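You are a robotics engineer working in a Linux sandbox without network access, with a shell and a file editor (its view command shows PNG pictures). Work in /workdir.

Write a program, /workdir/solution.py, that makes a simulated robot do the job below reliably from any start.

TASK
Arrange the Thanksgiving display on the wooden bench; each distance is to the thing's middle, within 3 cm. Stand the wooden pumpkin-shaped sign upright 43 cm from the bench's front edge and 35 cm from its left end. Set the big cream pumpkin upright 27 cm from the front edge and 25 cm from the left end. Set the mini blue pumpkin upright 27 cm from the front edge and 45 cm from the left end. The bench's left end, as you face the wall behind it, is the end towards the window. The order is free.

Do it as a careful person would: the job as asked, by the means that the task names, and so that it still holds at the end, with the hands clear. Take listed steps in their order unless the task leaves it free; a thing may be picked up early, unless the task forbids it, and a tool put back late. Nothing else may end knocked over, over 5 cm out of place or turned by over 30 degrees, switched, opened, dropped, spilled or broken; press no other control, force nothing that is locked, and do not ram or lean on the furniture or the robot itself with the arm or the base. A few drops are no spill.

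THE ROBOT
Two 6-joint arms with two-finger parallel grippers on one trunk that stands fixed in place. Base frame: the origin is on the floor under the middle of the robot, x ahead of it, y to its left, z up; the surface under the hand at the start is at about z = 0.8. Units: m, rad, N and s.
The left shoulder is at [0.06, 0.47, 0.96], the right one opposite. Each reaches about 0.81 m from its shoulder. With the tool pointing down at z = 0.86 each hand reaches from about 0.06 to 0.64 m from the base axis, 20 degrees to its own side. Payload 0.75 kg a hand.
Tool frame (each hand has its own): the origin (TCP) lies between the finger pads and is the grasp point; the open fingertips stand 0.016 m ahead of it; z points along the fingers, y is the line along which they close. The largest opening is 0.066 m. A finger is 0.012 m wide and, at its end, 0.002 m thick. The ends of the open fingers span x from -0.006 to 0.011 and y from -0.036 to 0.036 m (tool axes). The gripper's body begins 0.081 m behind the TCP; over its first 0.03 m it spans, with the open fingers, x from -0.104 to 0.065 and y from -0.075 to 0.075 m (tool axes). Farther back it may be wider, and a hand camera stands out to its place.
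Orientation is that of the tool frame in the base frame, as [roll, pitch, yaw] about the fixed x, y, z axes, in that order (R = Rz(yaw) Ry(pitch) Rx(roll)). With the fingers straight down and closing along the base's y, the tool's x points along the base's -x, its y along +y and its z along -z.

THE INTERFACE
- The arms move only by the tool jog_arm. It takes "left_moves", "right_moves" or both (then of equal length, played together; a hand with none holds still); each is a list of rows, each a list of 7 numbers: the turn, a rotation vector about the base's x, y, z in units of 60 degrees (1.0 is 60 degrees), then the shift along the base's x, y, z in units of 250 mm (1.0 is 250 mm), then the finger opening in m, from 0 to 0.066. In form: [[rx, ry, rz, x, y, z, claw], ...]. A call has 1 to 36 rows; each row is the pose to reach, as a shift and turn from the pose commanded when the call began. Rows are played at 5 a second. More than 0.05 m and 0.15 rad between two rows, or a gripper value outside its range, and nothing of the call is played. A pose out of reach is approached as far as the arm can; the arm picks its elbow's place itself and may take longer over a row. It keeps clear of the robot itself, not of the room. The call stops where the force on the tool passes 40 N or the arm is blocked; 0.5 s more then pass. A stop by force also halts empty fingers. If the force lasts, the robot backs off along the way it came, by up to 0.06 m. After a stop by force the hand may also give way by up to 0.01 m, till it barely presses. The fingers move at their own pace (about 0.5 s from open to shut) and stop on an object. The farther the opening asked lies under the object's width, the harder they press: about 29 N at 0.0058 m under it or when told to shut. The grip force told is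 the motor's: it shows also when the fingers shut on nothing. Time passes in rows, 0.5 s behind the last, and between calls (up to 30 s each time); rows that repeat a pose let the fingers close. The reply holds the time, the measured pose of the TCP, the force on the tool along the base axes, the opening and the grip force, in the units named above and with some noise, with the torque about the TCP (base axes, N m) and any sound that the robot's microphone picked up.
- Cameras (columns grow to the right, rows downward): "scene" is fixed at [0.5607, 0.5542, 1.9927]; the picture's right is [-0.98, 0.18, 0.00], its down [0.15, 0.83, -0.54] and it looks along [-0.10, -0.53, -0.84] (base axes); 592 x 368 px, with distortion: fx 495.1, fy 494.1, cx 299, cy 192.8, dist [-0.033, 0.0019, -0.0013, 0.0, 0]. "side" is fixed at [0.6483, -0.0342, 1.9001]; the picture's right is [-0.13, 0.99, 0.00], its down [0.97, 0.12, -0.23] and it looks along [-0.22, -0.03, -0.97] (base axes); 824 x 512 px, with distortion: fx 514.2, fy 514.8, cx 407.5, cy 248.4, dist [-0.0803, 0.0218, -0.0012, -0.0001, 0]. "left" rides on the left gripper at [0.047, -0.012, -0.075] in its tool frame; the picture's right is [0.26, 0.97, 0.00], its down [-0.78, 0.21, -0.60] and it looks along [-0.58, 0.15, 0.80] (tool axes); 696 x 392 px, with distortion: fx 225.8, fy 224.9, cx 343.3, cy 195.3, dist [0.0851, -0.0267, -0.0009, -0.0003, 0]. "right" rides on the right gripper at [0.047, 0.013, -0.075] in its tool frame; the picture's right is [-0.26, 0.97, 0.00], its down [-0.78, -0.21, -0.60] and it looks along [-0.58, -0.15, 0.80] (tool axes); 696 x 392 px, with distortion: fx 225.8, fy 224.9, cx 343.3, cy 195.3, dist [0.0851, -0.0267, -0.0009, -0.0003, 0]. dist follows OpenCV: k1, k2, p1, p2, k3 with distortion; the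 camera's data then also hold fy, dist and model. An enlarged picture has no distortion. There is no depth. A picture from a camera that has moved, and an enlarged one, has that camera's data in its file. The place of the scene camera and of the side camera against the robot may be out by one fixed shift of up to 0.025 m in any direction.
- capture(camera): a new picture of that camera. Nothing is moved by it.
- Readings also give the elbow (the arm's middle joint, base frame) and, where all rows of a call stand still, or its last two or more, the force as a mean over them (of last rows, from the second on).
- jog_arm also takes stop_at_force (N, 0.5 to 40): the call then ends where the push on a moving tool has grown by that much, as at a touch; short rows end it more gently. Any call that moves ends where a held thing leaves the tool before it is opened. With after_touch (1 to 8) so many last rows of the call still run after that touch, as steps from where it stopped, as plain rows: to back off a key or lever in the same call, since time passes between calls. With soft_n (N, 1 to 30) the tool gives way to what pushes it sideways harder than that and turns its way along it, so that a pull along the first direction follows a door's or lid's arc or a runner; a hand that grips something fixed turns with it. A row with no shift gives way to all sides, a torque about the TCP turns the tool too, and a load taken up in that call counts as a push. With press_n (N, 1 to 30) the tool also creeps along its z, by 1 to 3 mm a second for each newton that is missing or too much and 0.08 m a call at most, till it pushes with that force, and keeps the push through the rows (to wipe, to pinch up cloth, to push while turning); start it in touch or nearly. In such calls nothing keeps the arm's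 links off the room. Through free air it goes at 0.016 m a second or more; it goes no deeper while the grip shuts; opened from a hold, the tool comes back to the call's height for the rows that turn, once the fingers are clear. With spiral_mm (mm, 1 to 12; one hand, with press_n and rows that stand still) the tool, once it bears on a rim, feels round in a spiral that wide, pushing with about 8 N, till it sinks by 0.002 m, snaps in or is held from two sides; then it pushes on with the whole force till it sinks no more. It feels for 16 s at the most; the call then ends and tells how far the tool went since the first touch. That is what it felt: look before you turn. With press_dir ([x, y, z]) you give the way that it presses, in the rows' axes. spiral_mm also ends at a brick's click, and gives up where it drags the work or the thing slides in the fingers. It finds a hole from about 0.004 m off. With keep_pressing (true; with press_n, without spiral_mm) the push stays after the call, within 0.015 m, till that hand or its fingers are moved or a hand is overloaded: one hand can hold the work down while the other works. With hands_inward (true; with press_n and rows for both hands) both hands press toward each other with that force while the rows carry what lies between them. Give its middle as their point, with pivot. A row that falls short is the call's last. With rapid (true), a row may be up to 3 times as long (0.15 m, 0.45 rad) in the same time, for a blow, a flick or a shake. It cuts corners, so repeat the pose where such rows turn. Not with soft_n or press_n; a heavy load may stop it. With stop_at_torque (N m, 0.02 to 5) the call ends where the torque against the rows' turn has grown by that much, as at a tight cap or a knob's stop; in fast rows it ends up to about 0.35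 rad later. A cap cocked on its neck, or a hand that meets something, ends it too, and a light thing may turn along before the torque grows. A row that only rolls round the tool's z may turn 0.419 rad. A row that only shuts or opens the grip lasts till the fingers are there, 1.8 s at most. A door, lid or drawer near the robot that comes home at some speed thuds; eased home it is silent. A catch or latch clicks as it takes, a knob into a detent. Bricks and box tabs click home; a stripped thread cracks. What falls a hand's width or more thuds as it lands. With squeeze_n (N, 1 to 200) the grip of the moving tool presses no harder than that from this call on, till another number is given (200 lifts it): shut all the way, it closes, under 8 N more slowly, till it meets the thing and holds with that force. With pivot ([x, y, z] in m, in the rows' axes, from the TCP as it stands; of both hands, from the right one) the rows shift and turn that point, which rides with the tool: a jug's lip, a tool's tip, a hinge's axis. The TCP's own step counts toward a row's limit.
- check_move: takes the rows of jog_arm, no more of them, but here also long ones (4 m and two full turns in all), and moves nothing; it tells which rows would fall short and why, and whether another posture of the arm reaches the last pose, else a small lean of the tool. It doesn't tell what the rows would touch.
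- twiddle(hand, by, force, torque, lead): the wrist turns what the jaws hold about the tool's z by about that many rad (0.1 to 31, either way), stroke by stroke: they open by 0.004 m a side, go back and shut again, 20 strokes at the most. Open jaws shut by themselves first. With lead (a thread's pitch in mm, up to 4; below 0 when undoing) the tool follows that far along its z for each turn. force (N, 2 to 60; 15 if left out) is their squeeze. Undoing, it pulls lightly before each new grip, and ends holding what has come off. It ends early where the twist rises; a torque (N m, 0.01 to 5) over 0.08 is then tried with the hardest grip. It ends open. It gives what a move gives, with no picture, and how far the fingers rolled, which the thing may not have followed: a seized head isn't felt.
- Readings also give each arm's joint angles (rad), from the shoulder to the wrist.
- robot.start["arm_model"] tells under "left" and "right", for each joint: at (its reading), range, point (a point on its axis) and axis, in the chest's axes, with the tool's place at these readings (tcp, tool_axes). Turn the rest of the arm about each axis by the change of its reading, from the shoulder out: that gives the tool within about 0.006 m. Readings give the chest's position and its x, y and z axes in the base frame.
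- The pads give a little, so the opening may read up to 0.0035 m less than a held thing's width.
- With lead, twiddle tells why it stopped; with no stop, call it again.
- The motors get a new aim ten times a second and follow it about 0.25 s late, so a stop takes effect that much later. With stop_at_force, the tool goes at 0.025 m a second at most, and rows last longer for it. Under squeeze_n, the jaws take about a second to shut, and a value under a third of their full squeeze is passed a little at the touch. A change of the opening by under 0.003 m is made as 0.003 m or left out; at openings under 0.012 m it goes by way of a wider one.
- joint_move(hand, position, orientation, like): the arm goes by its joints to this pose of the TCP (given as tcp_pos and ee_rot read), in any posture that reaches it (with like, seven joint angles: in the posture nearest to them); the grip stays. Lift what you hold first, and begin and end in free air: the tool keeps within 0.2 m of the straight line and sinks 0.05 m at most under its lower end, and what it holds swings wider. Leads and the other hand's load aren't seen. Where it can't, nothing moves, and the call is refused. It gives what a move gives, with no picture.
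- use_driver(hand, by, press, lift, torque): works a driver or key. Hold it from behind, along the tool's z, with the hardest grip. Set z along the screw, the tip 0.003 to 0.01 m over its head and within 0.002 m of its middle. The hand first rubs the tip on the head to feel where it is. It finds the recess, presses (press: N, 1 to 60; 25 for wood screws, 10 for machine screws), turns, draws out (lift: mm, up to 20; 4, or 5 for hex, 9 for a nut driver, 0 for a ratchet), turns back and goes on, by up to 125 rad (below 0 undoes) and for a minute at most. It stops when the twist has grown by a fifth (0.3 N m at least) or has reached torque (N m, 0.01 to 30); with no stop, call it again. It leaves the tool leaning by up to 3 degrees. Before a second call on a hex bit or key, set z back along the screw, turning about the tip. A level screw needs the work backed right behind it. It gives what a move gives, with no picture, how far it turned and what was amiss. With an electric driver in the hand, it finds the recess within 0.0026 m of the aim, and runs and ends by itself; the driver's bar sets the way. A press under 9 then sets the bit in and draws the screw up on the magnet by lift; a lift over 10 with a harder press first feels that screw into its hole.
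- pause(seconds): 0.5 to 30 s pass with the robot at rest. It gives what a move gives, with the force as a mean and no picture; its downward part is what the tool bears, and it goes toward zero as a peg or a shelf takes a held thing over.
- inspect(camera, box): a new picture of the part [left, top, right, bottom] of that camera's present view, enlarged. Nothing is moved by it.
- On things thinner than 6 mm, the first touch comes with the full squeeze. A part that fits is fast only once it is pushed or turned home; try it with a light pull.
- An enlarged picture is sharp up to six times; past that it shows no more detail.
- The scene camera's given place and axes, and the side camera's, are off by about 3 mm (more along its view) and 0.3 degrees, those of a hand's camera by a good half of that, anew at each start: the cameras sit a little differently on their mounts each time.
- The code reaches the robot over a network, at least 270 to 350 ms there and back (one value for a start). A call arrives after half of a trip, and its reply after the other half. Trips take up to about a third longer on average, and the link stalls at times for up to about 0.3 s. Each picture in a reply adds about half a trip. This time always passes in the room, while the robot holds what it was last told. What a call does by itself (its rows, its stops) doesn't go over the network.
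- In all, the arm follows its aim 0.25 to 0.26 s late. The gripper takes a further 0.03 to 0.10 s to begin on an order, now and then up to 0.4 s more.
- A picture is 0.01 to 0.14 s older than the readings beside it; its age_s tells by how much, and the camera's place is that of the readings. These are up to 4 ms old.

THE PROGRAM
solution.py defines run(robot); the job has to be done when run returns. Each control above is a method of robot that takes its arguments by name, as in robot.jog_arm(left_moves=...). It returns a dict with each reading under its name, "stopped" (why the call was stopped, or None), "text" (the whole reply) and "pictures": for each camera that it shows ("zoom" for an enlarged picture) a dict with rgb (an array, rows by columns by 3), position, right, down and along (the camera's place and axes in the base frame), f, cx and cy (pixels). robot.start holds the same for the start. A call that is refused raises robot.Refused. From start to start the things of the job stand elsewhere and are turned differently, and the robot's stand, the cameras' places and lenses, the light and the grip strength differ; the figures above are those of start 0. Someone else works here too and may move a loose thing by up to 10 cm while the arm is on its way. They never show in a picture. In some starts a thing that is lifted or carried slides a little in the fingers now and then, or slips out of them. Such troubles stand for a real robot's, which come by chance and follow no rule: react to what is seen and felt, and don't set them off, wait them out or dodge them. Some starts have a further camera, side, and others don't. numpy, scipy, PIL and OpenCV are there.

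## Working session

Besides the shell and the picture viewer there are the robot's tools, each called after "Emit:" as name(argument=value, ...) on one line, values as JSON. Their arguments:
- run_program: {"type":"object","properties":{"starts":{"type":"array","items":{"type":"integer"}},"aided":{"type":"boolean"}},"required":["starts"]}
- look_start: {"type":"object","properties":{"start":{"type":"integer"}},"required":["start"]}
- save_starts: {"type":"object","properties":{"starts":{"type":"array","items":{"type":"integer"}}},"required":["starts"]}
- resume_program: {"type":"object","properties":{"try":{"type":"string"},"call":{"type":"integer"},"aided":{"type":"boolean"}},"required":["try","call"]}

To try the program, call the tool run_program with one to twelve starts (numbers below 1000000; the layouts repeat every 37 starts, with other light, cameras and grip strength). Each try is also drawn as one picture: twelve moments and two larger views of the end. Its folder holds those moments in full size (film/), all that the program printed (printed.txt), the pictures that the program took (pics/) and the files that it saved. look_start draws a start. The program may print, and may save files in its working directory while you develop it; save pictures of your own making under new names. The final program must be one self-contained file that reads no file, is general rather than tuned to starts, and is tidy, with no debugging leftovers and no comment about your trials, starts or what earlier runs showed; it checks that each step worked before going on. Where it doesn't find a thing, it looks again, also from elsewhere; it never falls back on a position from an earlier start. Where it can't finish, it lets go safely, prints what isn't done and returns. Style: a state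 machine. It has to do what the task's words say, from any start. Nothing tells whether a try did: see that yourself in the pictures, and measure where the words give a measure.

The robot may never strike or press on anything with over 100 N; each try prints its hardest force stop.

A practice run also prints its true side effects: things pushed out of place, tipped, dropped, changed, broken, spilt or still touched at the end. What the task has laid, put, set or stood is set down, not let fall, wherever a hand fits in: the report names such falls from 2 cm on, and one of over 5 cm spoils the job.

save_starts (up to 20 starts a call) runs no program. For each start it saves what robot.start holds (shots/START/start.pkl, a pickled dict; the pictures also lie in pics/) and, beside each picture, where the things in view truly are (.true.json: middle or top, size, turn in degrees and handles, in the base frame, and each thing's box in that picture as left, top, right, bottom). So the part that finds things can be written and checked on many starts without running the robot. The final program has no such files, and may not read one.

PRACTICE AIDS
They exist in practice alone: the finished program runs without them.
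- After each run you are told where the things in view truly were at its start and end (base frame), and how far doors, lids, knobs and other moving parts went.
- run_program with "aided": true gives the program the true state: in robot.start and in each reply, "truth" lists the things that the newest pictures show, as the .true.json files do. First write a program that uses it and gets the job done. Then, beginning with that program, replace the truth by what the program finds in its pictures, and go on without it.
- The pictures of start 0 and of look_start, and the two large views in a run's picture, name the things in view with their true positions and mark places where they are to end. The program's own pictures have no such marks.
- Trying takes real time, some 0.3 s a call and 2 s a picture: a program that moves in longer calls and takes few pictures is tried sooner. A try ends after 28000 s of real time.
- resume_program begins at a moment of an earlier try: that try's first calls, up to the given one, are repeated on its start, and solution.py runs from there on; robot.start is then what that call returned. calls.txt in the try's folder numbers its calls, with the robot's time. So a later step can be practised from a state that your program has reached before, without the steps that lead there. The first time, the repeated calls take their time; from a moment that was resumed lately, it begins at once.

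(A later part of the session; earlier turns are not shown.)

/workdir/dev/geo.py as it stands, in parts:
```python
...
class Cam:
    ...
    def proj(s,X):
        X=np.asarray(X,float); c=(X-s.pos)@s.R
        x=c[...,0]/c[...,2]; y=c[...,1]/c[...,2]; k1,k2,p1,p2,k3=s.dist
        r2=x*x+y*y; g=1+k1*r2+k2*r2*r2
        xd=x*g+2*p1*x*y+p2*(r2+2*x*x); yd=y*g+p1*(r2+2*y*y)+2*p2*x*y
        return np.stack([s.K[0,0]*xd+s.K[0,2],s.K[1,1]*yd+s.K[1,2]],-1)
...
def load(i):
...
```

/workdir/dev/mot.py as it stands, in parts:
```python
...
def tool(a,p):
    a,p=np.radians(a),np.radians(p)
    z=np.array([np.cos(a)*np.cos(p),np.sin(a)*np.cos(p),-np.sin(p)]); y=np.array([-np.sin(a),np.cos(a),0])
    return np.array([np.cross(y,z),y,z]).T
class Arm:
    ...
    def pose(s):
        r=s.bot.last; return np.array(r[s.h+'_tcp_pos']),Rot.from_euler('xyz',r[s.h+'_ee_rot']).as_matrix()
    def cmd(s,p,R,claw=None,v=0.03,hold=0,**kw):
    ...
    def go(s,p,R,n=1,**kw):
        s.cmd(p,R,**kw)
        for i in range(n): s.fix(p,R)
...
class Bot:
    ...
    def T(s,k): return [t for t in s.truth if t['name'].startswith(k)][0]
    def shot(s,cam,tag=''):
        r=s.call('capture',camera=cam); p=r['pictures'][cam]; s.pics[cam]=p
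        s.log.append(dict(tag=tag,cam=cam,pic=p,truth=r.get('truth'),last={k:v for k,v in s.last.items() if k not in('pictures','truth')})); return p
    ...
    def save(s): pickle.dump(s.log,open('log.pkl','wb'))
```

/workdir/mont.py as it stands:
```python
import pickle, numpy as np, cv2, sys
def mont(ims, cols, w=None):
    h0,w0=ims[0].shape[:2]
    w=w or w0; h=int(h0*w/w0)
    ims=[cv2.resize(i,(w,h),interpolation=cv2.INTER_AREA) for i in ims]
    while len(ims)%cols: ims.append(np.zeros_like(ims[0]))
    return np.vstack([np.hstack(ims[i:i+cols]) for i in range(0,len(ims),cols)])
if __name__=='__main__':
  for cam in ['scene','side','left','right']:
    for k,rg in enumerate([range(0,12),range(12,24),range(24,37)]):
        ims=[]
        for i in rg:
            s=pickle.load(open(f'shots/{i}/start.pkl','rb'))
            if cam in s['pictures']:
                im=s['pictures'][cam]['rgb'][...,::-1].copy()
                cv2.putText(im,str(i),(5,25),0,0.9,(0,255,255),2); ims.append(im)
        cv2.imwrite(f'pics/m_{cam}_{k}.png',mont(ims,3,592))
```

View /workdir/pics/z.png

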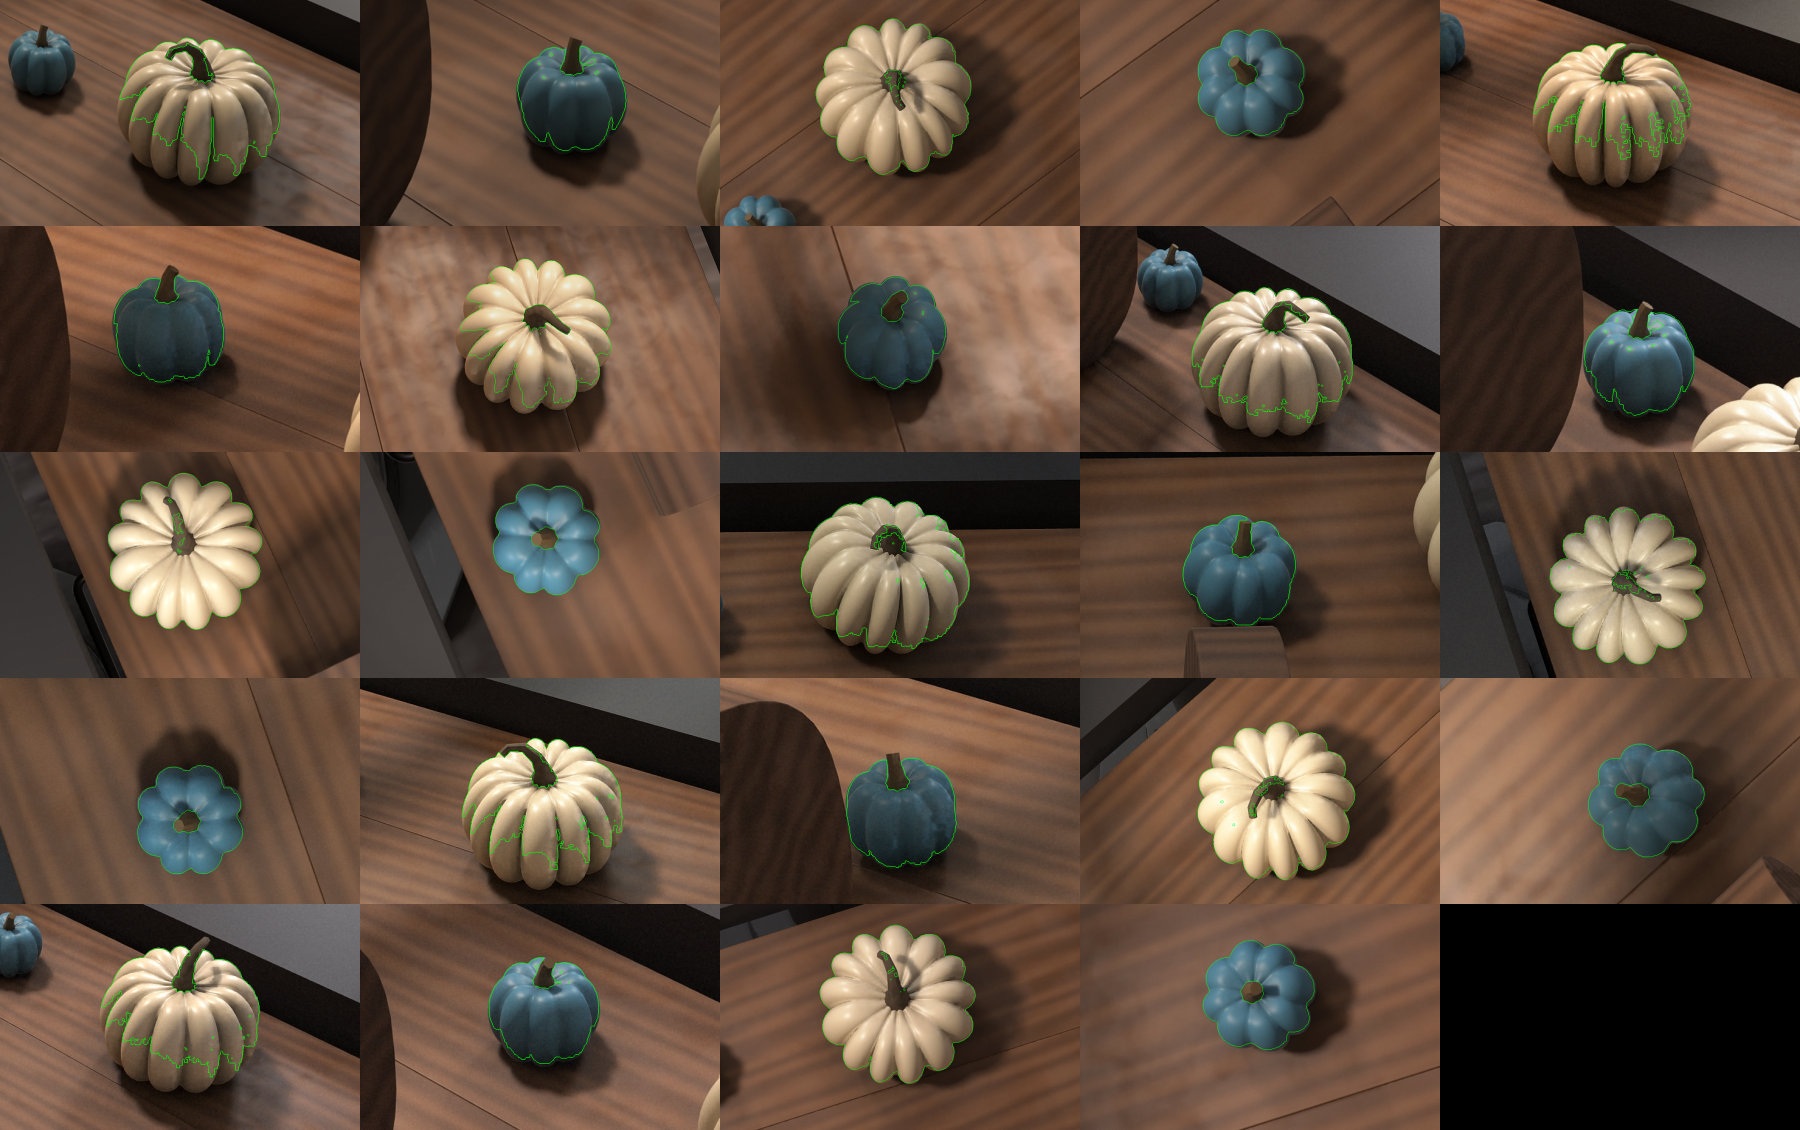

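```bash
cd /workdir/dev; cat > fitstem.py <<'E'
from geo import *
import sys; sys.path.insert(0,'..')
from mont import mont
from scipy.optimize import least_squares
np.set_printoptions(precision=4,suppress=True,linewidth=200)
data=pickle.load(open('shape.pkl','rb'))
def planes_fit(o,rho,a,c):
    def res(x):
        C=np.r_[x,.8+c]; N=o['N']; h=np.hypot(N[:,0],N[:,1])
        r=(N@(C-o['cam'].pos)+rho*h+np.hypot(a*h,c*N[:,2]))*1e3
        return r*np.where(N[:,2]<-.2,.02,1)
    return least_squares(res,o['xy'],loss='soft_l1',f_scale=.5).x
# carve the stem in the pumpkin's own frame
for k,shape,ext,zr in (('cream',(.026,.037,.044),.05,(.87,.92)),('mini',(.012,.017,.0236),.02,(.835,.865))):
    st=ext/50
    g=np.stack(np.meshgrid(np.arange(-ext,ext,st),np.arange(-ext,ext,st),np.arange(*zr,st),indexing='ij'),-1)
    acc=np.zeros(g.shape[:3])
    for o in data[k]:
        xy=planes_fit(o,*shape); R=Rot.from_euler('z',o['T']['yaw'],degrees=True).as_matrix()
        uv=o['cam'].proj(g@R.T+np.r_[xy,0]).round().astype(int)
        l=o['l']; 
        if k=='cream':
            ref=np.median(l[o['m']]); dark=(l<ref-.45)
        else: dark=~o['m']
        acc+=dark[np.clip(uv[...,1],0,l.shape[0]-1),np.clip(uv[...,0],0,l.shape[1]-1)]
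    print(k,acc.max())
    occ=acc>=acc.max()-1
    for z in np.arange(zr[0],zr[1],ext/12):
        P=g[occ&(abs(g[...,2]-z)<ext/24)]
        if len(P): print(round(z,4),P.mean(0)[:2],P.min(0)[:2],P.max(0)[:2])
    if k=='cream':
        ims=[cv2.resize((np.clip((acc.max(a)-6)/6,0,1)*255).astype(np.uint8).T[::-1],None,fx=5,fy=5,interpolation=0) for a in (2,1,0)]
        cv2.imwrite('../pics/z.png',np.hstack([ims[0],np.vstack([ims[1][:250],ims[2][:250]])]))
E
python3 fitstem.py
```

```text
cream 12.0
0.87 [-0.0105  0.0078] [-0.047 -0.007] [0.003 0.044]
0.8742 [-0.0012  0.0001] [-0.046 -0.009] [0.009 0.042]
0.8783 [-0.0001  0.0002] [-0.009 -0.009] [0.009 0.01 ]
0.8825 [-0.0002  0.0006] [-0.009 -0.008] [0.009 0.009]
0.8867 [0.     0.0015] [-0.009 -0.006] [0.009 0.008]
0.8908 [0.0002 0.0029] [-0.007 -0.004] [0.008 0.009]
0.895 [0.0004 0.0049] [-0.006 -0.001] [0.007 0.012]
0.8992 [0.0005 0.0111] [-0.004  0.002] [0.005 0.033]
0.9033 [0.0011 0.019 ] [-0.003  0.006] [0.005 0.033]
0.9075 [0.0012 0.0212] [-0.002  0.011] [0.004 0.033]
0.9117 [-0.046 -0.05 ] [-0.046 -0.05 ] [-0.046 -0.05 ]
0.9158 [ 0.0175 -0.0489] [-0.05 -0.05] [ 0.047 -0.034]
0.92 [ 0.0324 -0.0482] [ 0.027 -0.05 ] [ 0.047 -0.033]
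mini 12.0
0.8367 [0.0021 0.004 ] [0.002  0.0036] [0.0024 0.0044]
0.8383 [0.0016 0.0031] [-0.002  -0.0004] [0.0196 0.0196]
0.84 [0.001  0.0018] [-0.0036 -0.0032] [0.0196 0.0196]
0.8417 [0.0002 0.0005] [-0.0056 -0.0052] [0.0052 0.0052]
0.8433 [ 0.     -0.0001] [-0.0056 -0.0056] [0.006  0.0052]
0.845 [-0.     -0.0002] [-0.0056 -0.0056] [0.006  0.0052]
0.8467 [ 0.0002 -0.0001] [-0.0048 -0.0052] [0.0196 0.0196]
0.8483 [0.0014 0.0011] [-0.0044 -0.0048] [0.0196 0.0196]
0.85 [0.0024 0.0019] [-0.004  -0.0044] [0.0196 0.0196]
0.8517 [0.0029 0.0023] [-0.0036 -0.004 ] [0.0196 0.0196]
0.8533 [0.0035 0.0026] [-0.0024 -0.004 ] [0.0196 0.0196]
0.855 [0.0043 0.0026] [-0.002  -0.0036] [0.0196 0.0196]
0.8567 [0.0048 0.0027] [-0.0016 -0.0028] [0.0196 0.0196]
0.8583 [0.0049 0.003 ] [-0.002  -0.0028] [0.0196 0.0196]
0.86 [0.0051 0.0033] [-0.0016 -0.0024] [0.0196 0.0196]
0.8617 [0.0058 0.004 ] [-0.0012 -0.0024] [0.0196 0.0196]
0.8633 [0.0073 0.0055] [-0.0012 -0.002 ] [0.0196 0.0196]
0.865 [0.0084 0.0069] [-0.0004 -0.002 ] [0.0196 0.0196]
```

View /workdir/pics/z.png

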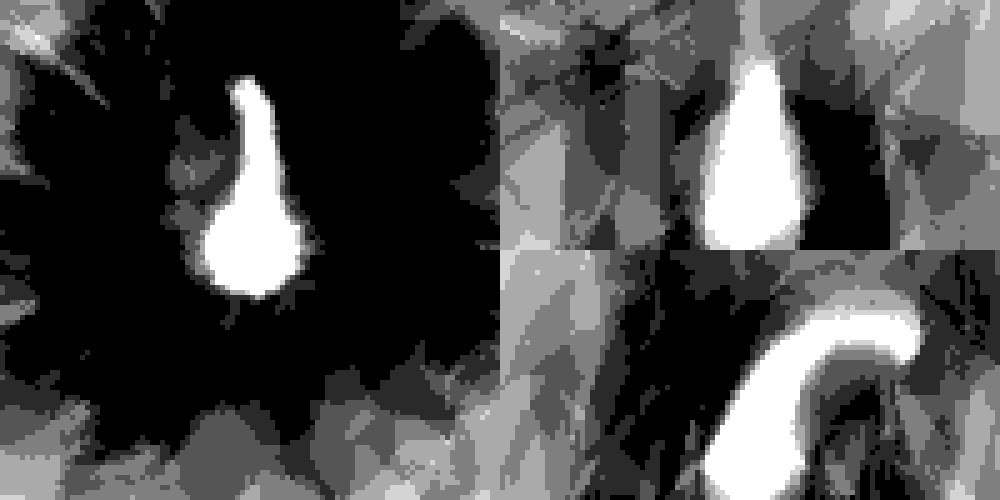

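```bash
cd /workdir; cat > dev/e2.py <<'E'
SH={'left':np.array([.06,.47,.96]),'right':np.array([.06,-.47,.96])}
def show(b,k,tag):
    t=b.T(k); print('   TRUTH',tag,k,t['centre'],'yaw',t['yaw'],'tilt',t['tilt'],t['foot_top_z'])
def pick_place(b,arm,k,G,R,G2,R2,claw):
    z=R[:,2]; up=np.array([0,0,1.])
    pre=G-0.09*z
    arm.cmd(np.r_[pre[:2]*.7+arm.cp[:2]*.3,max(1.10,pre[2])],R,claw=0.066,v=.045)
    arm.go(pre,R,n=0); b.shot(arm.h,k+' 9')
    arm.go(G-0.045*z,R,n=0,v=.02); b.shot(arm.h,k+' 4')
    P,Q=arm.pose(); arm.cmd(arm.cp+G-P,R,v=.015); b.shot(arm.h,k+' 0'); show(b,k,'in')
    arm.cmd(arm.cp,R,claw=claw,hold=4); b.shot(arm.h,k+' shut'); show(b,k,'shut')
    z0=arm.pose()[0][2]; c0=arm.cp.copy()
    arm.cmd(arm.cp+0.035*up,R,v=.012); b.shot(arm.h,k+' up'); b.shot('scene',k+' up'); show(b,k,'up')
    arm.cmd(arm.cp+G2-G,R2,v=.02); b.shot(arm.h,k+' over');  b.shot('scene',k+' over'); show(b,k,'over')
    for i in range(4):
        arm.cmd(arm.cp-0.011*up,R2,v=.008); b.shot(arm.h,k+f' down{i}'); show(b,k,'down')
    arm.cmd(arm.cp,R2,claw=0.066,hold=2); b.shot(arm.h,k+' open'); show(b,k,'open')
    arm.cmd(arm.cp-0.08*R2[:,2],R2,v=.02); b.shot('scene',k+' away'); show(b,k,'away')
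    arm.cmd(np.r_[arm.cp[:2]*.7+SH[arm.h][:2]*.3,1.12],R2,v=.045)
    arm.cmd([0.3,.52 if arm.h=='left' else -.6,1.1],tool(0,90),v=.045)
def run(robot):
    b=Bot(robot); L=b.T('decorating')['centre'][1]+1.01
    T={k:b.T(k) for k in ('wooden','cream','mini')}
    b.left.go([0.30,0.52,1.10],tool(0,90),n=0,v=.045)
    b.right.go([0.30,-0.60,1.10],tool(0,90),n=0,v=.045)
    b.shot('scene','full'); b.shot('side','full')
    c=np.array(T['cream']['centre']); phi=T['cream']['yaw']+90
    h='left' if c[1]>0 else 'right'; arm=getattr(b,h); d=c-SH[h]; rad=np.degrees(np.arctan2(d[1],d[0]))
    a=rad+(phi-rad+90)%180-90; p=90 if abs(a-rad)>35 else 55
    G=np.array([c[0]+.004*np.cos(np.radians(phi)),c[1]+.004*np.sin(np.radians(phi)),.905 if p==90 else .903])
    print('CREAM',h,a,p,phi)
    pick_place(b,arm,'cream',G,tool(a,p),np.array([.33,.2 if h=='left' else .02,G[2]]),tool(a+10,p),0)
    c=np.array(T['wooden']['centre']); ax=np.array([-.37,0,.93])
    G=np.array([c[0]-.011,c[1]+.013,1.024]); R=tool(32,40); y=np.cross(ax,R[:,2]); y/=np.linalg.norm(y); R=np.array([np.cross(y,R[:,2]),y,R[:,2]]).T
    print('SIGN')
    pick_place(b,b.right,'wooden',G,R,np.array([.60,-.02,1.024]),Rot.from_euler('z',5,degrees=True).as_matrix()@R,0)
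    c=np.array(T['mini']['centre']); G=np.r_[c[:2],.83]
    print('MINI')
    pick_place(b,b.right,'mini',G,tool(45,65),np.array([.43,-.16,.83]),tool(45,65),0.045)
    b.save()
E
cat dev/mot.py dev/e2.py > solution.py
```

```text
(no output)
```

Emit:
run_program(starts=[0,14], aided=true)

```text
start 0: the program ran to its end; ended at 136 s after 91 calls; force stops 1, the hardest at 40 N; side effects: none; picture: runs/006_start0/film.png
truly, at the start (base frame, m): wooden pumpkin sign middle [0.653, -0.275, 0.922], turned 0.0 degrees; decorating bench middle [0.666, -0.64, 0.4], turned 0.0 degrees; cream pumpkin middle [0.335, -0.121, 0.856], turned -134.0 degrees; mini pumpkin middle [0.347, -0.266, 0.83], turned 69.0 degrees; tall foam gourd middle [0.35, -1.0, 0.869], turned 0.0 degrees
truly, at the end (base frame, m): wooden pumpkin sign middle [0.616, -0.022, 0.922], turned 0.0 degrees; decorating bench middle [0.666, -0.64, 0.4], turned 0.0 degrees; cream pumpkin middle [0.44, -0.071, 0.856], turned -104.0 degrees; mini pumpkin middle [0.435, -0.16, 0.83], turned 70.0 degrees
truly, parts that move: lantern door turns from 0 (shut) to 120 (open) degrees: 0 at the start, 0 to 0 on the way, 0 at the end
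ini [0.343, -0.269, 0.852] yaw 70.0 tilt 2 [0.821, 0.883]
right t 115.9 cmd [ 0.429  -0.156   0.8322] err mm [-1.9 -9.  26.6] deg [ 0.8 -2.4 -1. ] F [-12.4, -13.6, 2.0] w 0.0575 28.8 [0.684, 0.326, 0.0, 1.925, 0.054, 0.415, -0.133] None ['stops so far: 1, the hardest at 40 N']
   TRUTH over mini [0.431, -0.167, 0.861] yaw 70.0 tilt 1 [0.83, 0.891]
right t 118.5 cmd [ 0.429  -0.156   0.8212] err mm [ 0.4 -7.3 31.2] deg [ 0.9 -2.6 -1.1] F [-2.6, -6.2, 8.3] w 0.0575 28.6 [0.684, 0.346, 0.0, 1.922, 0.052, 0.394, -0.131] None ['stops so far: 1, the hardest at 40 N']
   TRUTH down mini [0.433, -0.165, 0.853] yaw 70.0 tilt 0 [0.823, 0.883]
right t 120.5 cmd [ 0.429  -0.156   0.8102] err mm [ 0.8 -4.8 30.9] deg [ 1.1 -2.6 -0.9] F [4.3, 1.8, 6.9] w 0.0575 28.9 [0.688, 0.375, 0.0, 1.923, 0.059, 0.36, -0.136] None ['stops so far: 1, the hardest at 40 N']
   TRUTH down mini [0.433, -0.163, 0.843] yaw 70.0 tilt 0 [0.813, 0.872]
right t 122.5 cmd [ 0.429  -0.156   0.7992] err mm [-0.2 -4.3 31.1] deg [ 1.3 -2.7 -0.9] F [2.9, 1.9, 6.5] w 0.0575 28.8 [0.689, 0.398, 0.0, 1.932, 0.066, 0.328, -0.141] None ['stops so far: 1, the hardest at 40 N']
   TRUTH down mini [0.432, -0.162, 0.832] yaw 70.0 tilt 0 [0.802, 0.861]
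right t 124.5 cmd [ 0.429  -0.156   0.7882] err mm [ 2.4 -2.1 39.5] deg [ 2.  -3.5 -1. ] F [-0.1, -0.5, 15.0] w 0.0575 29.5 [0.689, 0.408, 0.0, 1.934, 0.073, 0.297, -0.145] None ['stops so far: 1, the hardest at 40 N']
   TRUTH down mini [0.435, -0.16, 0.83] yaw 70.0 tilt 0 [0.8, 0.859]
right t 126.5 cmd [ 0.429  -0.156   0.7882] err mm [-1.  -3.6 31.2] deg [ 1.4 -2.7 -0.6] F [1.5, 3.3, 6.5] w 0.066 0.1 [0.689, 0.422, 0.0, 1.939, 0.091, 0.295, -0.171] None ['stops so far: 1, the hardest at 40 N']
   TRUTH open mini [0.435, -0.16, 0.83] yaw 70.0 tilt 0 [0.8, 0.859]
right t 129.3 cmd [ 0.405  -0.18    0.8607] err mm [-1.2 -2.9 15.8] deg [ 0.4 -1.4 -0.4] F [11.2, 10.4, -6.8] w 0.066 0.0 [0.682, 0.218, 0.0, 2.016, 0.073, 0.45, -0.159] None ['stops so far: 1, the hardest at 40 N']
   TRUTH away mini [0.435, -0.16, 0.83] yaw 70.0 tilt 0 [0.8, 0.859]
right t 132.7 cmd [ 0.3015 -0.267   1.12  ] err mm [ 2.5  0.3 19.1] deg [ 0.3 -1.3 -0.2] F [1.4, 2.2, -9.2] w 0.066 0.1 [0.672, -0.407, 0.0, 1.778, 0.037, 1.316, -0.113] None ['stops so far: 1, the hardest at 40 N']
right t 135.9 cmd [ 0.3 -0.6  1.1] err mm [-1.2 -0.5 28.6] deg [-1.  -2.9  0. ] F [-9.1, 6.2, -12.1] w 0.066 0.0 [-0.506, -0.298, 0.0, 1.655, 0.009, 1.733, -0.504] None ['stops so far: 1, the hardest at 40 N']

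start 14: the program ran to its end; ended at 116 s after 91 calls; force stops 0; side effects: none; picture: runs/006_start14/film.png
truly, at the start (base frame, m): wooden pumpkin sign middle [0.587, -0.065, 0.922], turned 0.0 degrees; decorating bench middle [0.666, -0.59, 0.4], turned 0.0 degrees; cream pumpkin middle [0.359, 0.141, 0.856], turned 107.0 degrees; mini pumpkin middle [0.35, -0.075, 0.83], turned -5.0 degrees; tall foam gourd middle [0.35, -0.95, 0.869], turned 0.0 degrees; fabric maple leaf middle [0.515, -1.013, 0.8], its own corners [[0.556, -0.999, 0.8], [0.478, -0.989, 0.8], [0.469, -1.033, 0.8], [0.554, -1.044, 0.8]], 100% lying open; tall foam gourd middle [0.35, -1.101, 0.869], turned 0.0 degrees
truly, at the end (base frame, m): wooden pumpkin sign middle [0.613, -0.03, 0.922], turned 10.0 degrees; decorating bench middle [0.666, -0.59, 0.4], turned 0.0 degrees; cream pumpkin middle [0.326, 0.152, 0.856], turned 106.0 degrees; mini pumpkin middle [0.436, -0.156, 0.83], turned -5.0 degrees; tall foam gourd middle [0.35, -0.95, 0.869], turned 0.0 degrees
-7.2, -8.5, 3.2] w 0.0551 22.6 [0.974, 0.431, 0.0, 1.852, -0.211, 0.442, 0.358] None []
   TRUTH shut mini [0.351, -0.075, 0.83] yaw -5.0 tilt 0 [0.8, 0.86]
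right t 93.0 cmd [ 0.3527 -0.0717  0.8649] err mm [ -4.5  -6.9 -17.8] deg [-2.1  0.7 -0.3] F [-1.1, 0.2, -9.8] w 0.0551 23.5 [0.974, 0.4, 0.0, 1.824, -0.178, 0.534, 0.323] None []
   TRUTH up mini [0.35, -0.077, 0.847] yaw -5.0 tilt 2 [0.816, 0.878]
right t 96.5 cmd [ 0.4327 -0.1567  0.8649] err mm [ -4.   -1.7 -13.2] deg [-1.2  0.9 -0.2] F [7.5, 7.5, -6.0] w 0.0551 23.0 [0.688, 0.375, 0.0, 1.85, 0.068, 0.511, -0.148] None []
   TRUTH over mini [0.431, -0.158, 0.852] yaw -5.0 tilt 1 [0.821, 0.882]
right t 98.7 cmd [ 0.4327 -0.1567  0.8539] err mm [-1.6 -1.2 -1.9] deg [-0.5  0.1 -0.3] F [6.1, 5.6, 1.9] w 0.0551 23.1 [0.684, 0.374, 0.0, 1.857, 0.075, 0.485, -0.157] None []
   TRUTH down mini [0.433, -0.157, 0.852] yaw -5.0 tilt 0 [0.822, 0.882]
right t 100.5 cmd [ 0.4327 -0.1567  0.8429] err mm [-0.5 -0.5  5. ] deg [ 0.  -0.5 -0.4] F [1.7, 2.5, 5.2] w 0.0551 22.9 [0.684, 0.382, 0.0, 1.866, 0.079, 0.454, -0.159] None []
   TRUTH down mini [0.434, -0.157, 0.848] yaw -5.0 tilt 1 [0.818, 0.878]
right t 102.3 cmd [ 0.4327 -0.1567  0.8319] err mm [-0.4 -0.4  4.5] deg [-0.  -0.5 -0.4] F [1.1, -0.1, 5.9] w 0.0551 23.4 [0.684, 0.405, 0.0, 1.873, 0.084, 0.424, -0.166] None []
   TRUTH down mini [0.435, -0.157, 0.837] yaw -5.0 tilt 1 [0.806, 0.867]
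right t 104.1 cmd [ 0.4327 -0.1567  0.8209] err mm [0.7 0.5 8.4] deg [ 0.4 -0.9 -0.4] F [0.5, 0.5, 9.6] w 0.0551 22.9 [0.684, 0.422, 0.0, 1.88, 0.093, 0.391, -0.173] None []
   TRUTH down mini [0.436, -0.156, 0.83] yaw -5.0 tilt 0 [0.8, 0.86]
right t 106.8 cmd [ 0.4327 -0.1567  0.8209] err mm [1.5 0.9 8.7] deg [ 0.6 -1.1 -0.4] F [3.3, 2.6, 0.3] w 0.0661 0.0 [0.684, 0.422, 0.0, 1.88, 0.093, 0.384, -0.173] None []
   TRUTH open mini [0.436, -0.156, 0.83] yaw -5.0 tilt 0 [0.8, 0.859]
right t 109.4 cmd [ 0.4087 -0.1807  0.8934] err mm [ -0.9  -0.5 -11.1] deg [-0.9  0.8 -0.1] F [12.0, 9.7, -6.4] w 0.0661 0.1 [0.674, 0.232, 0.0, 1.955, 0.082, 0.545, -0.171] None []
   TRUTH away mini [0.436, -0.156, 0.83] yaw -5.0 tilt 0 [0.8, 0.859]
right t 112.4 cmd [ 0.3041 -0.2675  1.12  ] err mm [ 2.4  1.1 -7.3] deg [-1.   0.8  0. ] F [0.4, 2.4, -7.7] w 0.0661 0.1 [0.66, -0.387, 0.0, 1.84, 0.051, 1.279, -0.133] None []
right t 115.6 cmd [ 0.3 -0.6  1.1] err mm [-0.5  2.4  2.9] deg [-0.2 -0.3  0.4] F [-8.0, 6.1, -8.4] w 0.0661 0.1 [-0.489, -0.286, 0.0, 1.73, -0.002, 1.691, -0.497] None []
```

```bash
cd /workdir; cut -c1-215 runs/006_start0/printed.txt | sed 's/None \[.*//; s/  */ /g' | head -62; echo; cut -c1-215 runs/006_start14/printed.txt | sed 's/None \[.*//; s/  */ /g' | sed -n '3,52p'
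```

```text
left t 3.7 cmd [0.3 0.52 1.1 ] err mm [-2.2 -0.1 5.7] deg [-1.1 -0.1 0. ] F [-9.6, -3.2, -10.3] w 0.066 0.0 [-0.223, -0.372, 0.0, 1.794, 0.019, 1.723, -0.222] 
right t 5.8 cmd [ 0.3 -0.6 1.1] err mm [ 2.6 -3.3 -0.4] deg [ 0. 0.5 -0.2] F [11.9, -7.5, 6.5] w 0.066 0.0 [-0.499, -0.26, 0.0, 1.717, -0.005, 1.693, -0.497] 
CREAM right 136.0 90 -44.0
right t 13.0 cmd [ 0.3265 -0.2666 1.1 ] err mm [-1.5 -2.1 1.9] deg [ 0.6 0.3 -0.5] F [-11.0, -8.7, -10.9] w 0.066 0.0 [0.644, -0.082, 0.0, 1.525, 0.009, 1.696, -1.719] 
right t 15.7 cmd [ 0.3379 -0.1238 0.995 ] err mm [-1.9 -4.4 0.7] deg [ 0.1 0.6 -0. ] F [-11.0, -13.9, -4.8] w 0.066 0.1 [0.888, 0.29, 0.0, 1.4, 0.007, 1.459, -1.487] 
right t 17.9 cmd [ 0.3379 -0.1238 0.95 ] err mm [ 1. -0.5 5.6] deg [ 0.7 0. -0.1] F [2.2, 2.1, 6.9] w 0.066 0.0 [0.888, 0.318, 0.0, 1.491, 0.007, 1.323, -1.487] 
right t 20.5 cmd [ 0.3369 -0.1233 0.8994] err mm [ 1.1 -0.8 6.1] deg [ 0.8 -0.1 -0. ] F [2.3, 1.9, 7.0] w 0.066 0.0 [0.89, 0.37, 0.0, 1.588, 0.007, 1.173, -1.487] 
 TRUTH in cream [0.399, -0.17, 0.856] yaw -134.0 tilt 0 [0.8, 0.912]
right t 23.6 cmd [ 0.3369 -0.1233 0.8994] err mm [ 0.1 -1. 4.2] deg [ 0.7 0.1 -0. ] F [2.8, 2.7, 5.9] w 0.0 22.3 [0.892, 0.37, 0.0, 1.593, 0.009, 1.169, -1.487] 
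 TRUTH shut cream [0.399, -0.17, 0.856] yaw -134.0 tilt 0 [0.8, 0.912]
right t 26.0 cmd [ 0.3369 -0.1233 0.9344] err mm [ -2.2 -3. -16.3] deg [-1.2 1.7 -0.1] F [-0.9, -1.0, -9.8] w 0.0 23.0 [0.892, 0.37, 0.0, 1.541, 0.01, 1.265, -1.485] 
 TRUTH up cream [0.399, -0.17, 0.856] yaw -134.0 tilt 0 [0.8, 0.912]
right t 30.1 cmd [0.329 0.0205 0.9344] err mm [ 0.3 -2.6 -1.5] deg [ 0.4 0.5 -0.4] F [-16.2, -29.7, -7.0] w 0.0 23.4 [1.063, 0.805, 0.0, 0.74, 0.01, 1.595, -1.48] 
 TRUTH over cream [0.399, -0.17, 0.856] yaw -134.0 tilt 0 [0.8, 0.912]
right t 32.8 cmd [0.329 0.0205 0.9234] err mm [ 1. -1. 2.8] deg [ 0.7 0.4 -0.4] F [4.6, 6.6, 6.2] w 0.0 22.6 [1.063, 0.808, 0.0, 0.757, 0.01, 1.569, -1.48] 
 TRUTH down cream [0.399, -0.17, 0.856] yaw -134.0 tilt 0 [0.8, 0.912]
right t 34.8 cmd [0.329 0.0205 0.9124] err mm [ 0.5 -0.9 2.1] deg [ 0.6 0.5 -0.4] F [4.2, 6.1, 6.2] w 0.0 22.7 [1.063, 0.808, 0.0, 0.796, 0.01, 1.532, -1.478] 
 TRUTH down cream [0.399, -0.17, 0.856] yaw -134.0 tilt 0 [0.8, 0.912]
right t 36.8 cmd [0.329 0.0205 0.9014] err mm [ 0.3 -1.2 2.8] deg [ 0.7 0.4 -0.4] F [3.8, 6.8, 6.4] w 0.0 22.9 [1.063, 0.808, 0.0, 0.831, 0.01, 1.497, -1.478] 
 TRUTH down cream [0.399, -0.17, 0.856] yaw -134.0 tilt 0 [0.8, 0.912]
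right t 38.8 cmd [0.329 0.0205 0.8904] err mm [ 0.3 -1.2 4.1] deg [ 0.7 0.4 -0.4] F [3.4, 5.2, 7.4] w 0.0 23.3 [1.063, 0.812, 0.0, 0.857, 0.01, 1.466, -1.478] 
 TRUTH down cream [0.399, -0.17, 0.856] yaw -134.0 tilt 0 [0.8, 0.912]
right t 41.6 cmd [0.329 0.0205 0.8904] err mm [-0.2 -1.3 0.4] deg [ 0.2 0.3 -0.1] F [-9.5, -16.9, -0.6] w 0.066 0.0 [1.066, 0.819, 0.0, 0.857, 0.007, 1.466, -1.482] 
 TRUTH open cream [0.399, -0.17, 0.856] yaw -134.0 tilt 0 [0.8, 0.912]
right t 44.1 cmd [0.329 0.0205 0.9704] err mm [-0.8 -0.3 -1.4] deg [0.2 0.3 0. ] F [-16.5, -30.2, -9.7] w 0.066 0.0 [1.068, 0.845, 0.0, 0.545, 0.007, 1.752, -1.48] 
 TRUTH away cream [0.399, -0.17, 0.856] yaw -134.0 tilt 0 [0.8, 0.912]
right t 47.1 cmd [ 0.2483 -0.1266 1.12 ] err mm [ 1.6 7.3 -7.4] deg [-0.6 0.7 0. ] F [8.9, 18.7, 9.4] w 0.066 0.1 [1.072, 0.171, 0.0, 1.176, 0.007, 1.81, -1.475] 
right t 53.6 cmd [ 0.3 -0.6 1.1] err mm [-2.9 3.4 2.7] deg [-0.5 0.1 0.3] F [-10.5, 6.3, -8.1] w 0.066 0.0 [-0.485, -0.291, 0.0, 1.737, -0.009, 1.695, -0.492] 
SIGN
right t 57.2 cmd [ 0.4985 -0.389 1.1 ] err mm [-2.7 -0.9 1.7] deg [-0.2 0. -0.6] F [-7.2, -0.8, 0.6] w 0.066 0.0 [0.002, -0.171, 0.0, 1.861, 0.613, 0.759, -1.213] 
right t 59.5 cmd [ 0.5835 -0.2985 1.0819] err mm [-3.8 -1.3 -3.2] deg [-0.3 0.4 -0.5] F [-16.8, -5.5, -4.9] w 0.066 0.1 [0.229, 0.148, 0.0, 1.555, 0.412, 0.642, -0.918] 
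right t 61.7 cmd [ 0.6128 -0.2803 1.0529] err mm [-3. -1.3 -3.1] deg [-0.3 0.4 -0.4] F [-17.1, -6.2, -3.2] w 0.066 0.1 [0.253, 0.276, 0.0, 1.473, 0.408, 0.592, -0.909] 
right t 64.2 cmd [ 0.645 -0.2607 1.0271] err mm [-3.5 -1.1 -4.6] deg [-0.4 0.4 -0.4] F [-18.8, -6.7, -3.0] w 0.066 0.0 [0.278, 0.417, 0.0, 1.347, 0.387, 0.569, -0.881] 
 TRUTH in wooden [0.653, -0.275, 0.922] yaw 0.0 tilt 1 [0.799, 1.044]
right t 67.0 cmd [ 0.645 -0.2607 1.0271] err mm [-2.3 -0.7 -3.6] deg [-0.7 0.1 0. ] F [-15.6, -5.6, 0.0] w 0.022 29.0 [0.278, 0.419, 0.0, 1.342, 0.391, 0.569, -0.895] 
 TRUTH shut wooden [0.654, -0.279, 0.922] yaw 2.0 tilt 3 [0.798, 1.046]
right t 69.4 cmd [ 0.645 -0.2607 1.0621] err mm [ -2.5 -0.4 -21.5] deg [-0.9 1.8 -0.3] F [-20.5, -5.2, -13.5] w 0.022 29.0 [0.279, 0.421, 0.0, 1.267, 0.337, 0.663, -0.822] 
 TRUTH up wooden [0.651, -0.278, 0.939] yaw 2.0 tilt 4 [0.811, 1.067]
right t 75.0 cmd [ 0.603 -0.0187 1.0621] err mm [ 0.7 -6.8 -32. ] deg [-2.3 2.6 -0.8] F [14.0, 11.3, 2.3] w 0.022 28.5 [0.7, 0.829, 0.0, 0.578, -0.066, 0.923, -0.284] stopped in row 19 (right hand): the force o
 TRUTH over wooden [0.611, -0.045, 0.927] yaw 7.0 tilt 4 [0.795, 1.058]
right t 77.6 cmd [ 0.6037 -0.0255 1.0191] err mm [ 0.9 -0.2 4.7] deg [ 0.2 -1.1 0.2] F [23.3, 20.8, 8.2] w 0.022 29.1 [0.696, 0.75, 0.0, 0.785, -0.065, 0.719, -0.295] 
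 TRUTH down wooden [0.619, -0.042, 0.921] yaw 8.0 tilt 3 [0.798, 1.045]
right t 79.6 cmd [ 0.6037 -0.0255 1.0081] err mm [ 1.2 -0.7 15.7] deg [ 1.3 -1.7 -0. ] F [20.5, 19.3, 10.7] w 0.022 29.2 [0.695, 0.735, 0.0, 0.822, -0.065, 0.677, -0.288] 
 TRUTH down wooden [0.619, -0.043, 0.921] yaw 9.0 tilt 3 [0.798, 1.045]
right t 81.6 cmd [ 0.6037 -0.0255 0.9971] err mm [ 1.3 -0.7 26.7] deg [ 2. -2.5 -0.1] F [20.2, 16.8, 14.1] w 0.0217 28.8 [0.695, 0.724, 0.0, 0.852, -0.066, 0.641, -0.283] 
 TRUTH down wooden [0.619, -0.043, 0.921] yaw 9.0 tilt 3 [0.798, 1.045]
right t 83.6 cmd [ 0.6037 -0.0255 0.9861] err mm [ 1.2 -0.8 37.7] deg [ 2.8 -3.2 -0.2] F [18.0, 16.3, 16.4] w 0.022 29.0 [0.695, 0.712, 0.0, 0.885, -0.07, 0.6, -0.276] 
 TRUTH down wooden [0.619, -0.043, 0.921] yaw 9.0 tilt 3 [0.798, 1.045]
right t 86.0 cmd [ 0.6037 -0.0255 0.9861] err mm [ 0.2 -2. 27.6] deg [ 2.2 -2.3 -0.4] F [7.5, 6.4, 8.8] w 0.0653 0.0 [0.695, 0.716, 0.0, 0.901, -0.073, 0.6, -0.267] 
 TRUTH open wooden [0.619, -0.042, 0.921] yaw 9.0 tilt 2 [0.798, 1.045]
right t 88.9 cmd [ 0.5548 -0.0624 1.0375] err mm [ 4.8 -0.9 0.1] deg [ 0.2 -0.5 -0.3] F [20.6, 16.4, 2.4] w 0.0655 0.1 [0.698, 0.483, 0.0, 1.199, -0.086, 0.583, -0.262] 
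 TRUTH away wooden [0.619, -0.042, 0.921] yaw 11.0 tilt 3 [0.798, 1.045]
right t 91.7 cmd [ 0.4063 -0.1847 1.12 ] err mm [ 5.4 1.2 19.3] deg [ 0.9 -1.7 -0.2] F [12.4, 10.5, 4.3] w 0.0655 0.0 [0.709, -0.206, 0.0, 1.787, -0.093, 0.66, -0.257] 
right t 95.5 cmd [ 0.3 -0.6 1.1] err mm [-0.6 -0.8 28.7] deg [-0.7 -2.8 0.1] F [-8.7, 6.0, -11.6] w 0.0655 0.1 [-0.51, -0.293, 0.0, 1.649, 0.012, 1.737, -0.508] 
MINI
right t 98.4 cmd [ 0.3141 -0.385 1.1 ] err mm [ 3.3 -3.6 26.7] deg [ 1. -1.6 -0.9] F [10.6, -0.6, 9.5] w 0.0655 0.1 [0.101, -0.536, 0.0, 1.916, 0.281, 1.386, -0.668] 
right t 101.5 cmd [ 0.3201 -0.2929 0.9116] err mm [-0.3 -3.5 33.7] deg [ 1.5 -2.9 -0.8] F [1.6, -1.3, 9.3] w 0.0655 0.2 [0.524, -0.344, 0.0, 2.403, 0.176, 0.609, -0.372] 
right t 103.7 cmd [ 0.3336 -0.2794 0.8708] err mm [ 1. -4. 32.8] deg [ 1.4 -3. -0.8] F [1.9, 0.0, 8.6] w 0.0655 0.1 [0.543, -0.185, 0.0, 2.423, 0.216, 0.429, -0.408] 
right t 106.7 cmd [ 0.346 -0.262 0.7972] err mm [-0.8 -4.3 31.4] deg [ 1.3 -2.6 -0.7] F [-0.2, -3.2, 7.1] w 0.0655 0.0 [0.578, 0.098, 0.0, 2.443, 0.564, 0.143, -0.738] 
 TRUTH in mini [0.347, -0.266, 0.83] yaw 69.0 tilt 0 [0.8, 0.859]
right t 109.3 cmd [ 0.346 -0.262 0.7972] err mm [-0.8 -4.4 31.1] deg [ 1.2 -2.7 -0.9] F [0.7, -3.3, 5.7] w 0.0575 28.6 [0.579, 0.099, 0.0, 2.443, 0.539, 0.14, -0.71] 
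 TRUTH shut mini [0.349, -0.268, 0.83] yaw 70.0 tilt 1 [0.8, 0.86]

CREAM left 17.000000000000014 90 197.0
left t 8.1 cmd [0.3386 0.2539 1.1 ] err mm [-0.4 2.3 3.4] deg [ 0.1 -0.6 0.1] F [-9.4, 9.2, -8.7] w 0.0661 0.0 [0.66, -0.024, 0.0, 1.456, -0.007, 1.703, 0.956] 
left t 10.5 cmd [0.3552 0.1398 0.995 ] err mm [-0.6 2.7 3.4] deg [ 0.5 -0.4 0.1] F [-9.9, 12.4, -3.8] w 0.0661 0.1 [0.843, 0.29, 0.0, 1.389, -0.009, 1.466, 1.141] 
left t 12.5 cmd [0.3552 0.1398 0.95 ] err mm [0.2 1.3 6.5] deg [-0.1 -0.9 -0. ] F [1.5, -0.8, 5.8] w 0.0661 0.0 [0.843, 0.311, 0.0, 1.499, -0.01, 1.319, 1.141] 
left t 14.9 cmd [0.3549 0.1386 0.8985] err mm [-0.4 1.9 6.7] deg [-0.2 -0.9 0.1] F [1.4, -0.8, 6.5] w 0.0661 0.1 [0.845, 0.363, 0.0, 1.6, -0.009, 1.166, 1.147] 
 TRUTH in cream [0.319, 0.175, 0.856] yaw 108.0 tilt 0 [0.8, 0.912]
left t 17.5 cmd [0.3549 0.1386 0.8985] err mm [-1.1 2.8 4.2] deg [ 0.1 -0.6 -0. ] F [-2.6, 4.9, 2.0] w 0.0 18.0 [0.846, 0.367, 0.0, 1.602, -0.009, 1.168, 1.147] 
 TRUTH shut cream [0.319, 0.175, 0.856] yaw 108.0 tilt 0 [0.8, 0.912]
left t 19.8 cmd [0.3549 0.1386 0.9335] err mm [ -3.1 3.9 -15.9] deg [ 1.8 0.9 -0. ] F [0.7, 0.2, -8.2] w 0.0 17.8 [0.846, 0.367, 0.0, 1.548, -0.009, 1.26, 1.147] 
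 TRUTH up cream [0.319, 0.175, 0.856] yaw 108.0 tilt 0 [0.8, 0.912]
left t 22.6 cmd [0.3298 0.1987 0.9335] err mm [-1.1 -0.2 -7. ] deg [ 1.1 0.4 -0.4] F [10.3, -11.8, -1.3] w 0.0 18.4 [0.796, 0.173, 0.0, 1.806, -0.009, 1.182, 1.262] 
 TRUTH over cream [0.319, 0.175, 0.856] yaw 108.0 tilt 0 [0.8, 0.912]
left t 24.9 cmd [0.3298 0.1987 0.9225] err mm [-1.3 0.9 -1.5] deg [ 0.9 -0.1 -0.1] F [8.6, -7.3, 1.9] w 0.0 18.1 [0.796, 0.171, 0.0, 1.827, -0.012, 1.15, 1.269] 
 TRUTH down cream [0.319, 0.175, 0.856] yaw 108.0 tilt 0 [0.8, 0.912]
left t 26.7 cmd [0.3298 0.1987 0.9115] err mm [-1. 0.2 4.9] deg [ 0.2 -0.8 -0.2] F [2.5, -2.4, 5.0] w 0.0 18.1 [0.796, 0.171, 0.0, 1.845, -0.012, 1.119, 1.269] 
 TRUTH down cream [0.319, 0.175, 0.856] yaw 108.0 tilt 0 [0.8, 0.912]
left t 28.5 cmd [0.3298 0.1987 0.9005] err mm [-0.7 -0. 7.3] deg [-0. -1. -0.2] F [0.2, -1.8, 5.5] w 0.0 18.1 [0.796, 0.18, 0.0, 1.864, -0.012, 1.084, 1.269] 
 TRUTH down cream [0.319, 0.175, 0.856] yaw 108.0 tilt 0 [0.8, 0.912]
left t 30.3 cmd [0.3298 0.1987 0.8895] err mm [-0.4 -0.4 7.6] deg [-0.1 -1.1 -0.2] F [0.8, -1.3, 10.0] w 0.0 18.2 [0.796, 0.199, 0.0, 1.88, -0.014, 1.051, 1.269] 
 TRUTH down cream [0.319, 0.175, 0.856] yaw 108.0 tilt 0 [0.8, 0.912]
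left t 32.5 cmd [0.3298 0.1987 0.8895] err mm [0. 1. 6.1] deg [-0.1 -0.9 0.2] F [0.5, 0.6, 6.2] w 0.0661 0.0 [0.791, 0.201, 0.0, 1.881, -0.012, 1.047, 1.272] 
 TRUTH open cream [0.326, 0.152, 0.856] yaw 106.0 tilt 0 [0.8, 0.912]
left t 35.0 cmd [0.3298 0.1987 0.9695] err mm [ -1.4 2.7 -10.4] deg [1.6 0.8 0.2] F [1.9, -2.1, -8.4] w 0.0661 0.0 [0.791, 0.136, 0.0, 1.742, -0.009, 1.295, 1.267] 
 TRUTH away cream [0.326, 0.152, 0.856] yaw 106.0 tilt 0 [0.8, 0.912]
left t 37.6 cmd [0.2488 0.2801 1.12 ] err mm [ 1.7 -0.9 -4.8] deg [1.2 0.5 0.2] F [2.2, -1.3, -8.2] w 0.0661 0.1 [0.792, -0.269, 0.0, 1.672, -0.009, 1.759, 1.264] 
left t 40.2 cmd [0.3 0.52 1.1 ] err mm [-2.2 -1.3 5.1] deg [-0.8 -0.1 0.2] F [-10.3, -2.4, -7.1] w 0.0661 0.1 [-0.213, -0.372, 0.0, 1.798, 0.014, 1.719, -0.209] 
SIGN
right t 43.7 cmd [ 0.4523 -0.242 1.1 ] err mm [-1.8 -3.6 0.2] deg [-0.2 0.1 -0.7] F [-9.2, -6.7, -3.5] w 0.0661 0.0 [0.51, -0.195, 0.0, 1.888, 0.051, 0.581, -0.435] 
right t 46.3 cmd [ 0.5175 -0.0885 1.0819] err mm [ 1.2 -2.8 -2.3] deg [-0.3 -0.1 -0.4] F [-12.0, -13.3, -5.6] w 0.0661 0.1 [0.74, 0.298, 0.0, 1.344, -0.244, 0.654, -0.054] 
right t 48.3 cmd [ 0.5468 -0.0703 1.0529] err mm [-2.6 -1. -3.8] deg [-0.5 0.2 -0.4] F [-14.9, -12.1, -3.4] w 0.0661 0.2 [0.735, 0.428, 0.0, 1.243, -0.243, 0.63, -0.054] 
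right t 50.6 cmd [ 0.5786 -0.051 1.0278] err mm [-3. 0.1 -3.5] deg [-0.3 0. -0.4] F [-16.6, -14.9, -4.6] w 0.0661 0.1 [0.723, 0.581, 0.0, 1.072, -0.223, 0.637, -0.08] 
 TRUTH in wooden [0.587, -0.065, 0.922] yaw 0.0 tilt 1 [0.799, 1.044]
right t 53.2 cmd [ 0.5786 -0.051 1.0278] err mm [-1.3 -0.4 -3. ] deg [-0.9 -0.4 0.2] F [-16.6, -14.0, 0.2] w 0.0223 23.1 [0.719, 0.586, 0.0, 1.063, -0.22, 0.644, -0.101] 
 TRUTH shut wooden [0.588, -0.067, 0.922] yaw 1.0 tilt 1 [0.798, 1.046]
right t 55.4 cmd [ 0.5786 -0.051 1.0628] err mm [ -0.8 0.2 -19. ] deg [-1.4 1.5 -0.3] F [-21.6, -18.5, -13.5] w 0.022 23.0 [0.719, 0.606, 0.0, 0.951, -0.185, 0.764, -0.126] 
 TRUTH up wooden [0.586, -0.065, 0.941] yaw 1.0 tilt 3 [0.813, 1.069]
right t 57.9 cmd [ 0.6026 -0.019 1.0628] err mm [ -1.1 0.6 -20.3] deg [-1.6 1.3 -0.5] F [-27.1, -22.5, -14.5] w 0.022 23.5 [0.712, 0.84, 0.0, 0.531, -0.075, 0.937, -0.279] 
 TRUTH over wooden [0.611, -0.032, 0.939] yaw 6.0 tilt 3 [0.812, 1.067]
right t 60.1 cmd [ 0.6026 -0.019 1.0518] err mm [ 0.6 2.6 -24.7] deg [-1.7 1.3 -0.3] F [19.0, 17.7, 7.0] w 0.022 23.0 [0.712, 0.841, 0.0, 0.578, -0.075, 0.89, -0.281] 
 TRUTH down wooden [0.612, -0.031, 0.925] yaw 7.0 tilt 2 [0.797, 1.053]
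right t 61.9 cmd [ 0.6026 -0.019 1.0408] err mm [ -1. 3.7 -14.5] deg [-1. 0.5 0.2] F [18.6, 17.9, 9.8] w 0.022 22.4 [0.714, 0.813, 0.0, 0.644, -0.077, 0.833, -0.279] 
 TRUTH down wooden [0.612, -0.031, 0.924] yaw 8.0 tilt 2 [0.798, 1.05]
right t 63.7 cmd [ 0.6026 -0.019 1.0298] err mm [-0.8 3.7 -5.1] deg [-0.4 -0.4 0.1] F [16.0, 16.9, 11.6] w 0.022 22.9 [0.714, 0.794, 0.0, 0.691, -0.082, 0.787, -0.274] 
 TRUTH down wooden [0.614, -0.03, 0.922] yaw 8.0 tilt 1 [0.798, 1.046]
right t 65.5 cmd [ 0.6026 -0.019 1.0188] err mm [-1. 3.7 5.6] deg [ 0.1 -1. 0.2] F [13.2, 12.9, 15.3] w 0.022 23.4 [0.714, 0.778, 0.0, 0.73, -0.084, 0.749, -0.271] 
 TRUTH down wooden [0.614, -0.031, 0.922] yaw 9.0 tilt 1 [0.799, 1.046]
right t 68.6 cmd [ 0.6026 -0.019 1.0188] err mm [-1.1 3.7 5.7] deg [ 0.2 -1.1 0.2] F [2.8, 2.3, 1.8] w 0.0661 0.1 [0.714, 0.778, 0.0, 0.731, -0.086, 0.747, -0.271] 
 TRUTH open wooden [0.614, -0.031, 0.922] yaw 9.0 tilt 1 [0.799, 1.044]
right t 71.2 cmd [ 0.5536 -0.0558 1.0702] err mm [ 5.4 1.4 -25.5] deg [-1.5 1.5 -0.3] F [20.7, 15.3, 3.5] w 0.0661 0.0 [0.712, 0.524, 0.0, 1.084, -0.091, 0.702, -0.253] 
 TRUTH away wooden [0.612, -0.027, 0.922] yaw 10.0 tilt 0 [0.8, 1.045]
```

```bash
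cd /workdir; cat > dev/sheet.py <<'E'
import pickle,cv2,numpy as np,sys,re
sys.path.insert(0,'/workdir')
from mont import mont
pat=sys.argv[1]; ims=[]
for d in sys.argv[4:]:
    for z in pickle.load(open(f'/workdir/runs/{d}/log.pkl','rb')):
        t=z['cam']+' '+z['tag']
        if re.search(pat,t):
            im=z['pic']['rgb'][...,::-1].copy(); cv2.putText(im,t,(5,22),0,.7,(0,255,255),2); ims.append(im)
cv2.imwrite('/workdir/pics/z.png',mont(ims,int(sys.argv[2]),int(sys.argv[3])))
E
python3 dev/sheet.py '(left|right) \w+ (9|0|up)' 3 560 006_start0 006_start14
```

```text
(no output)
```

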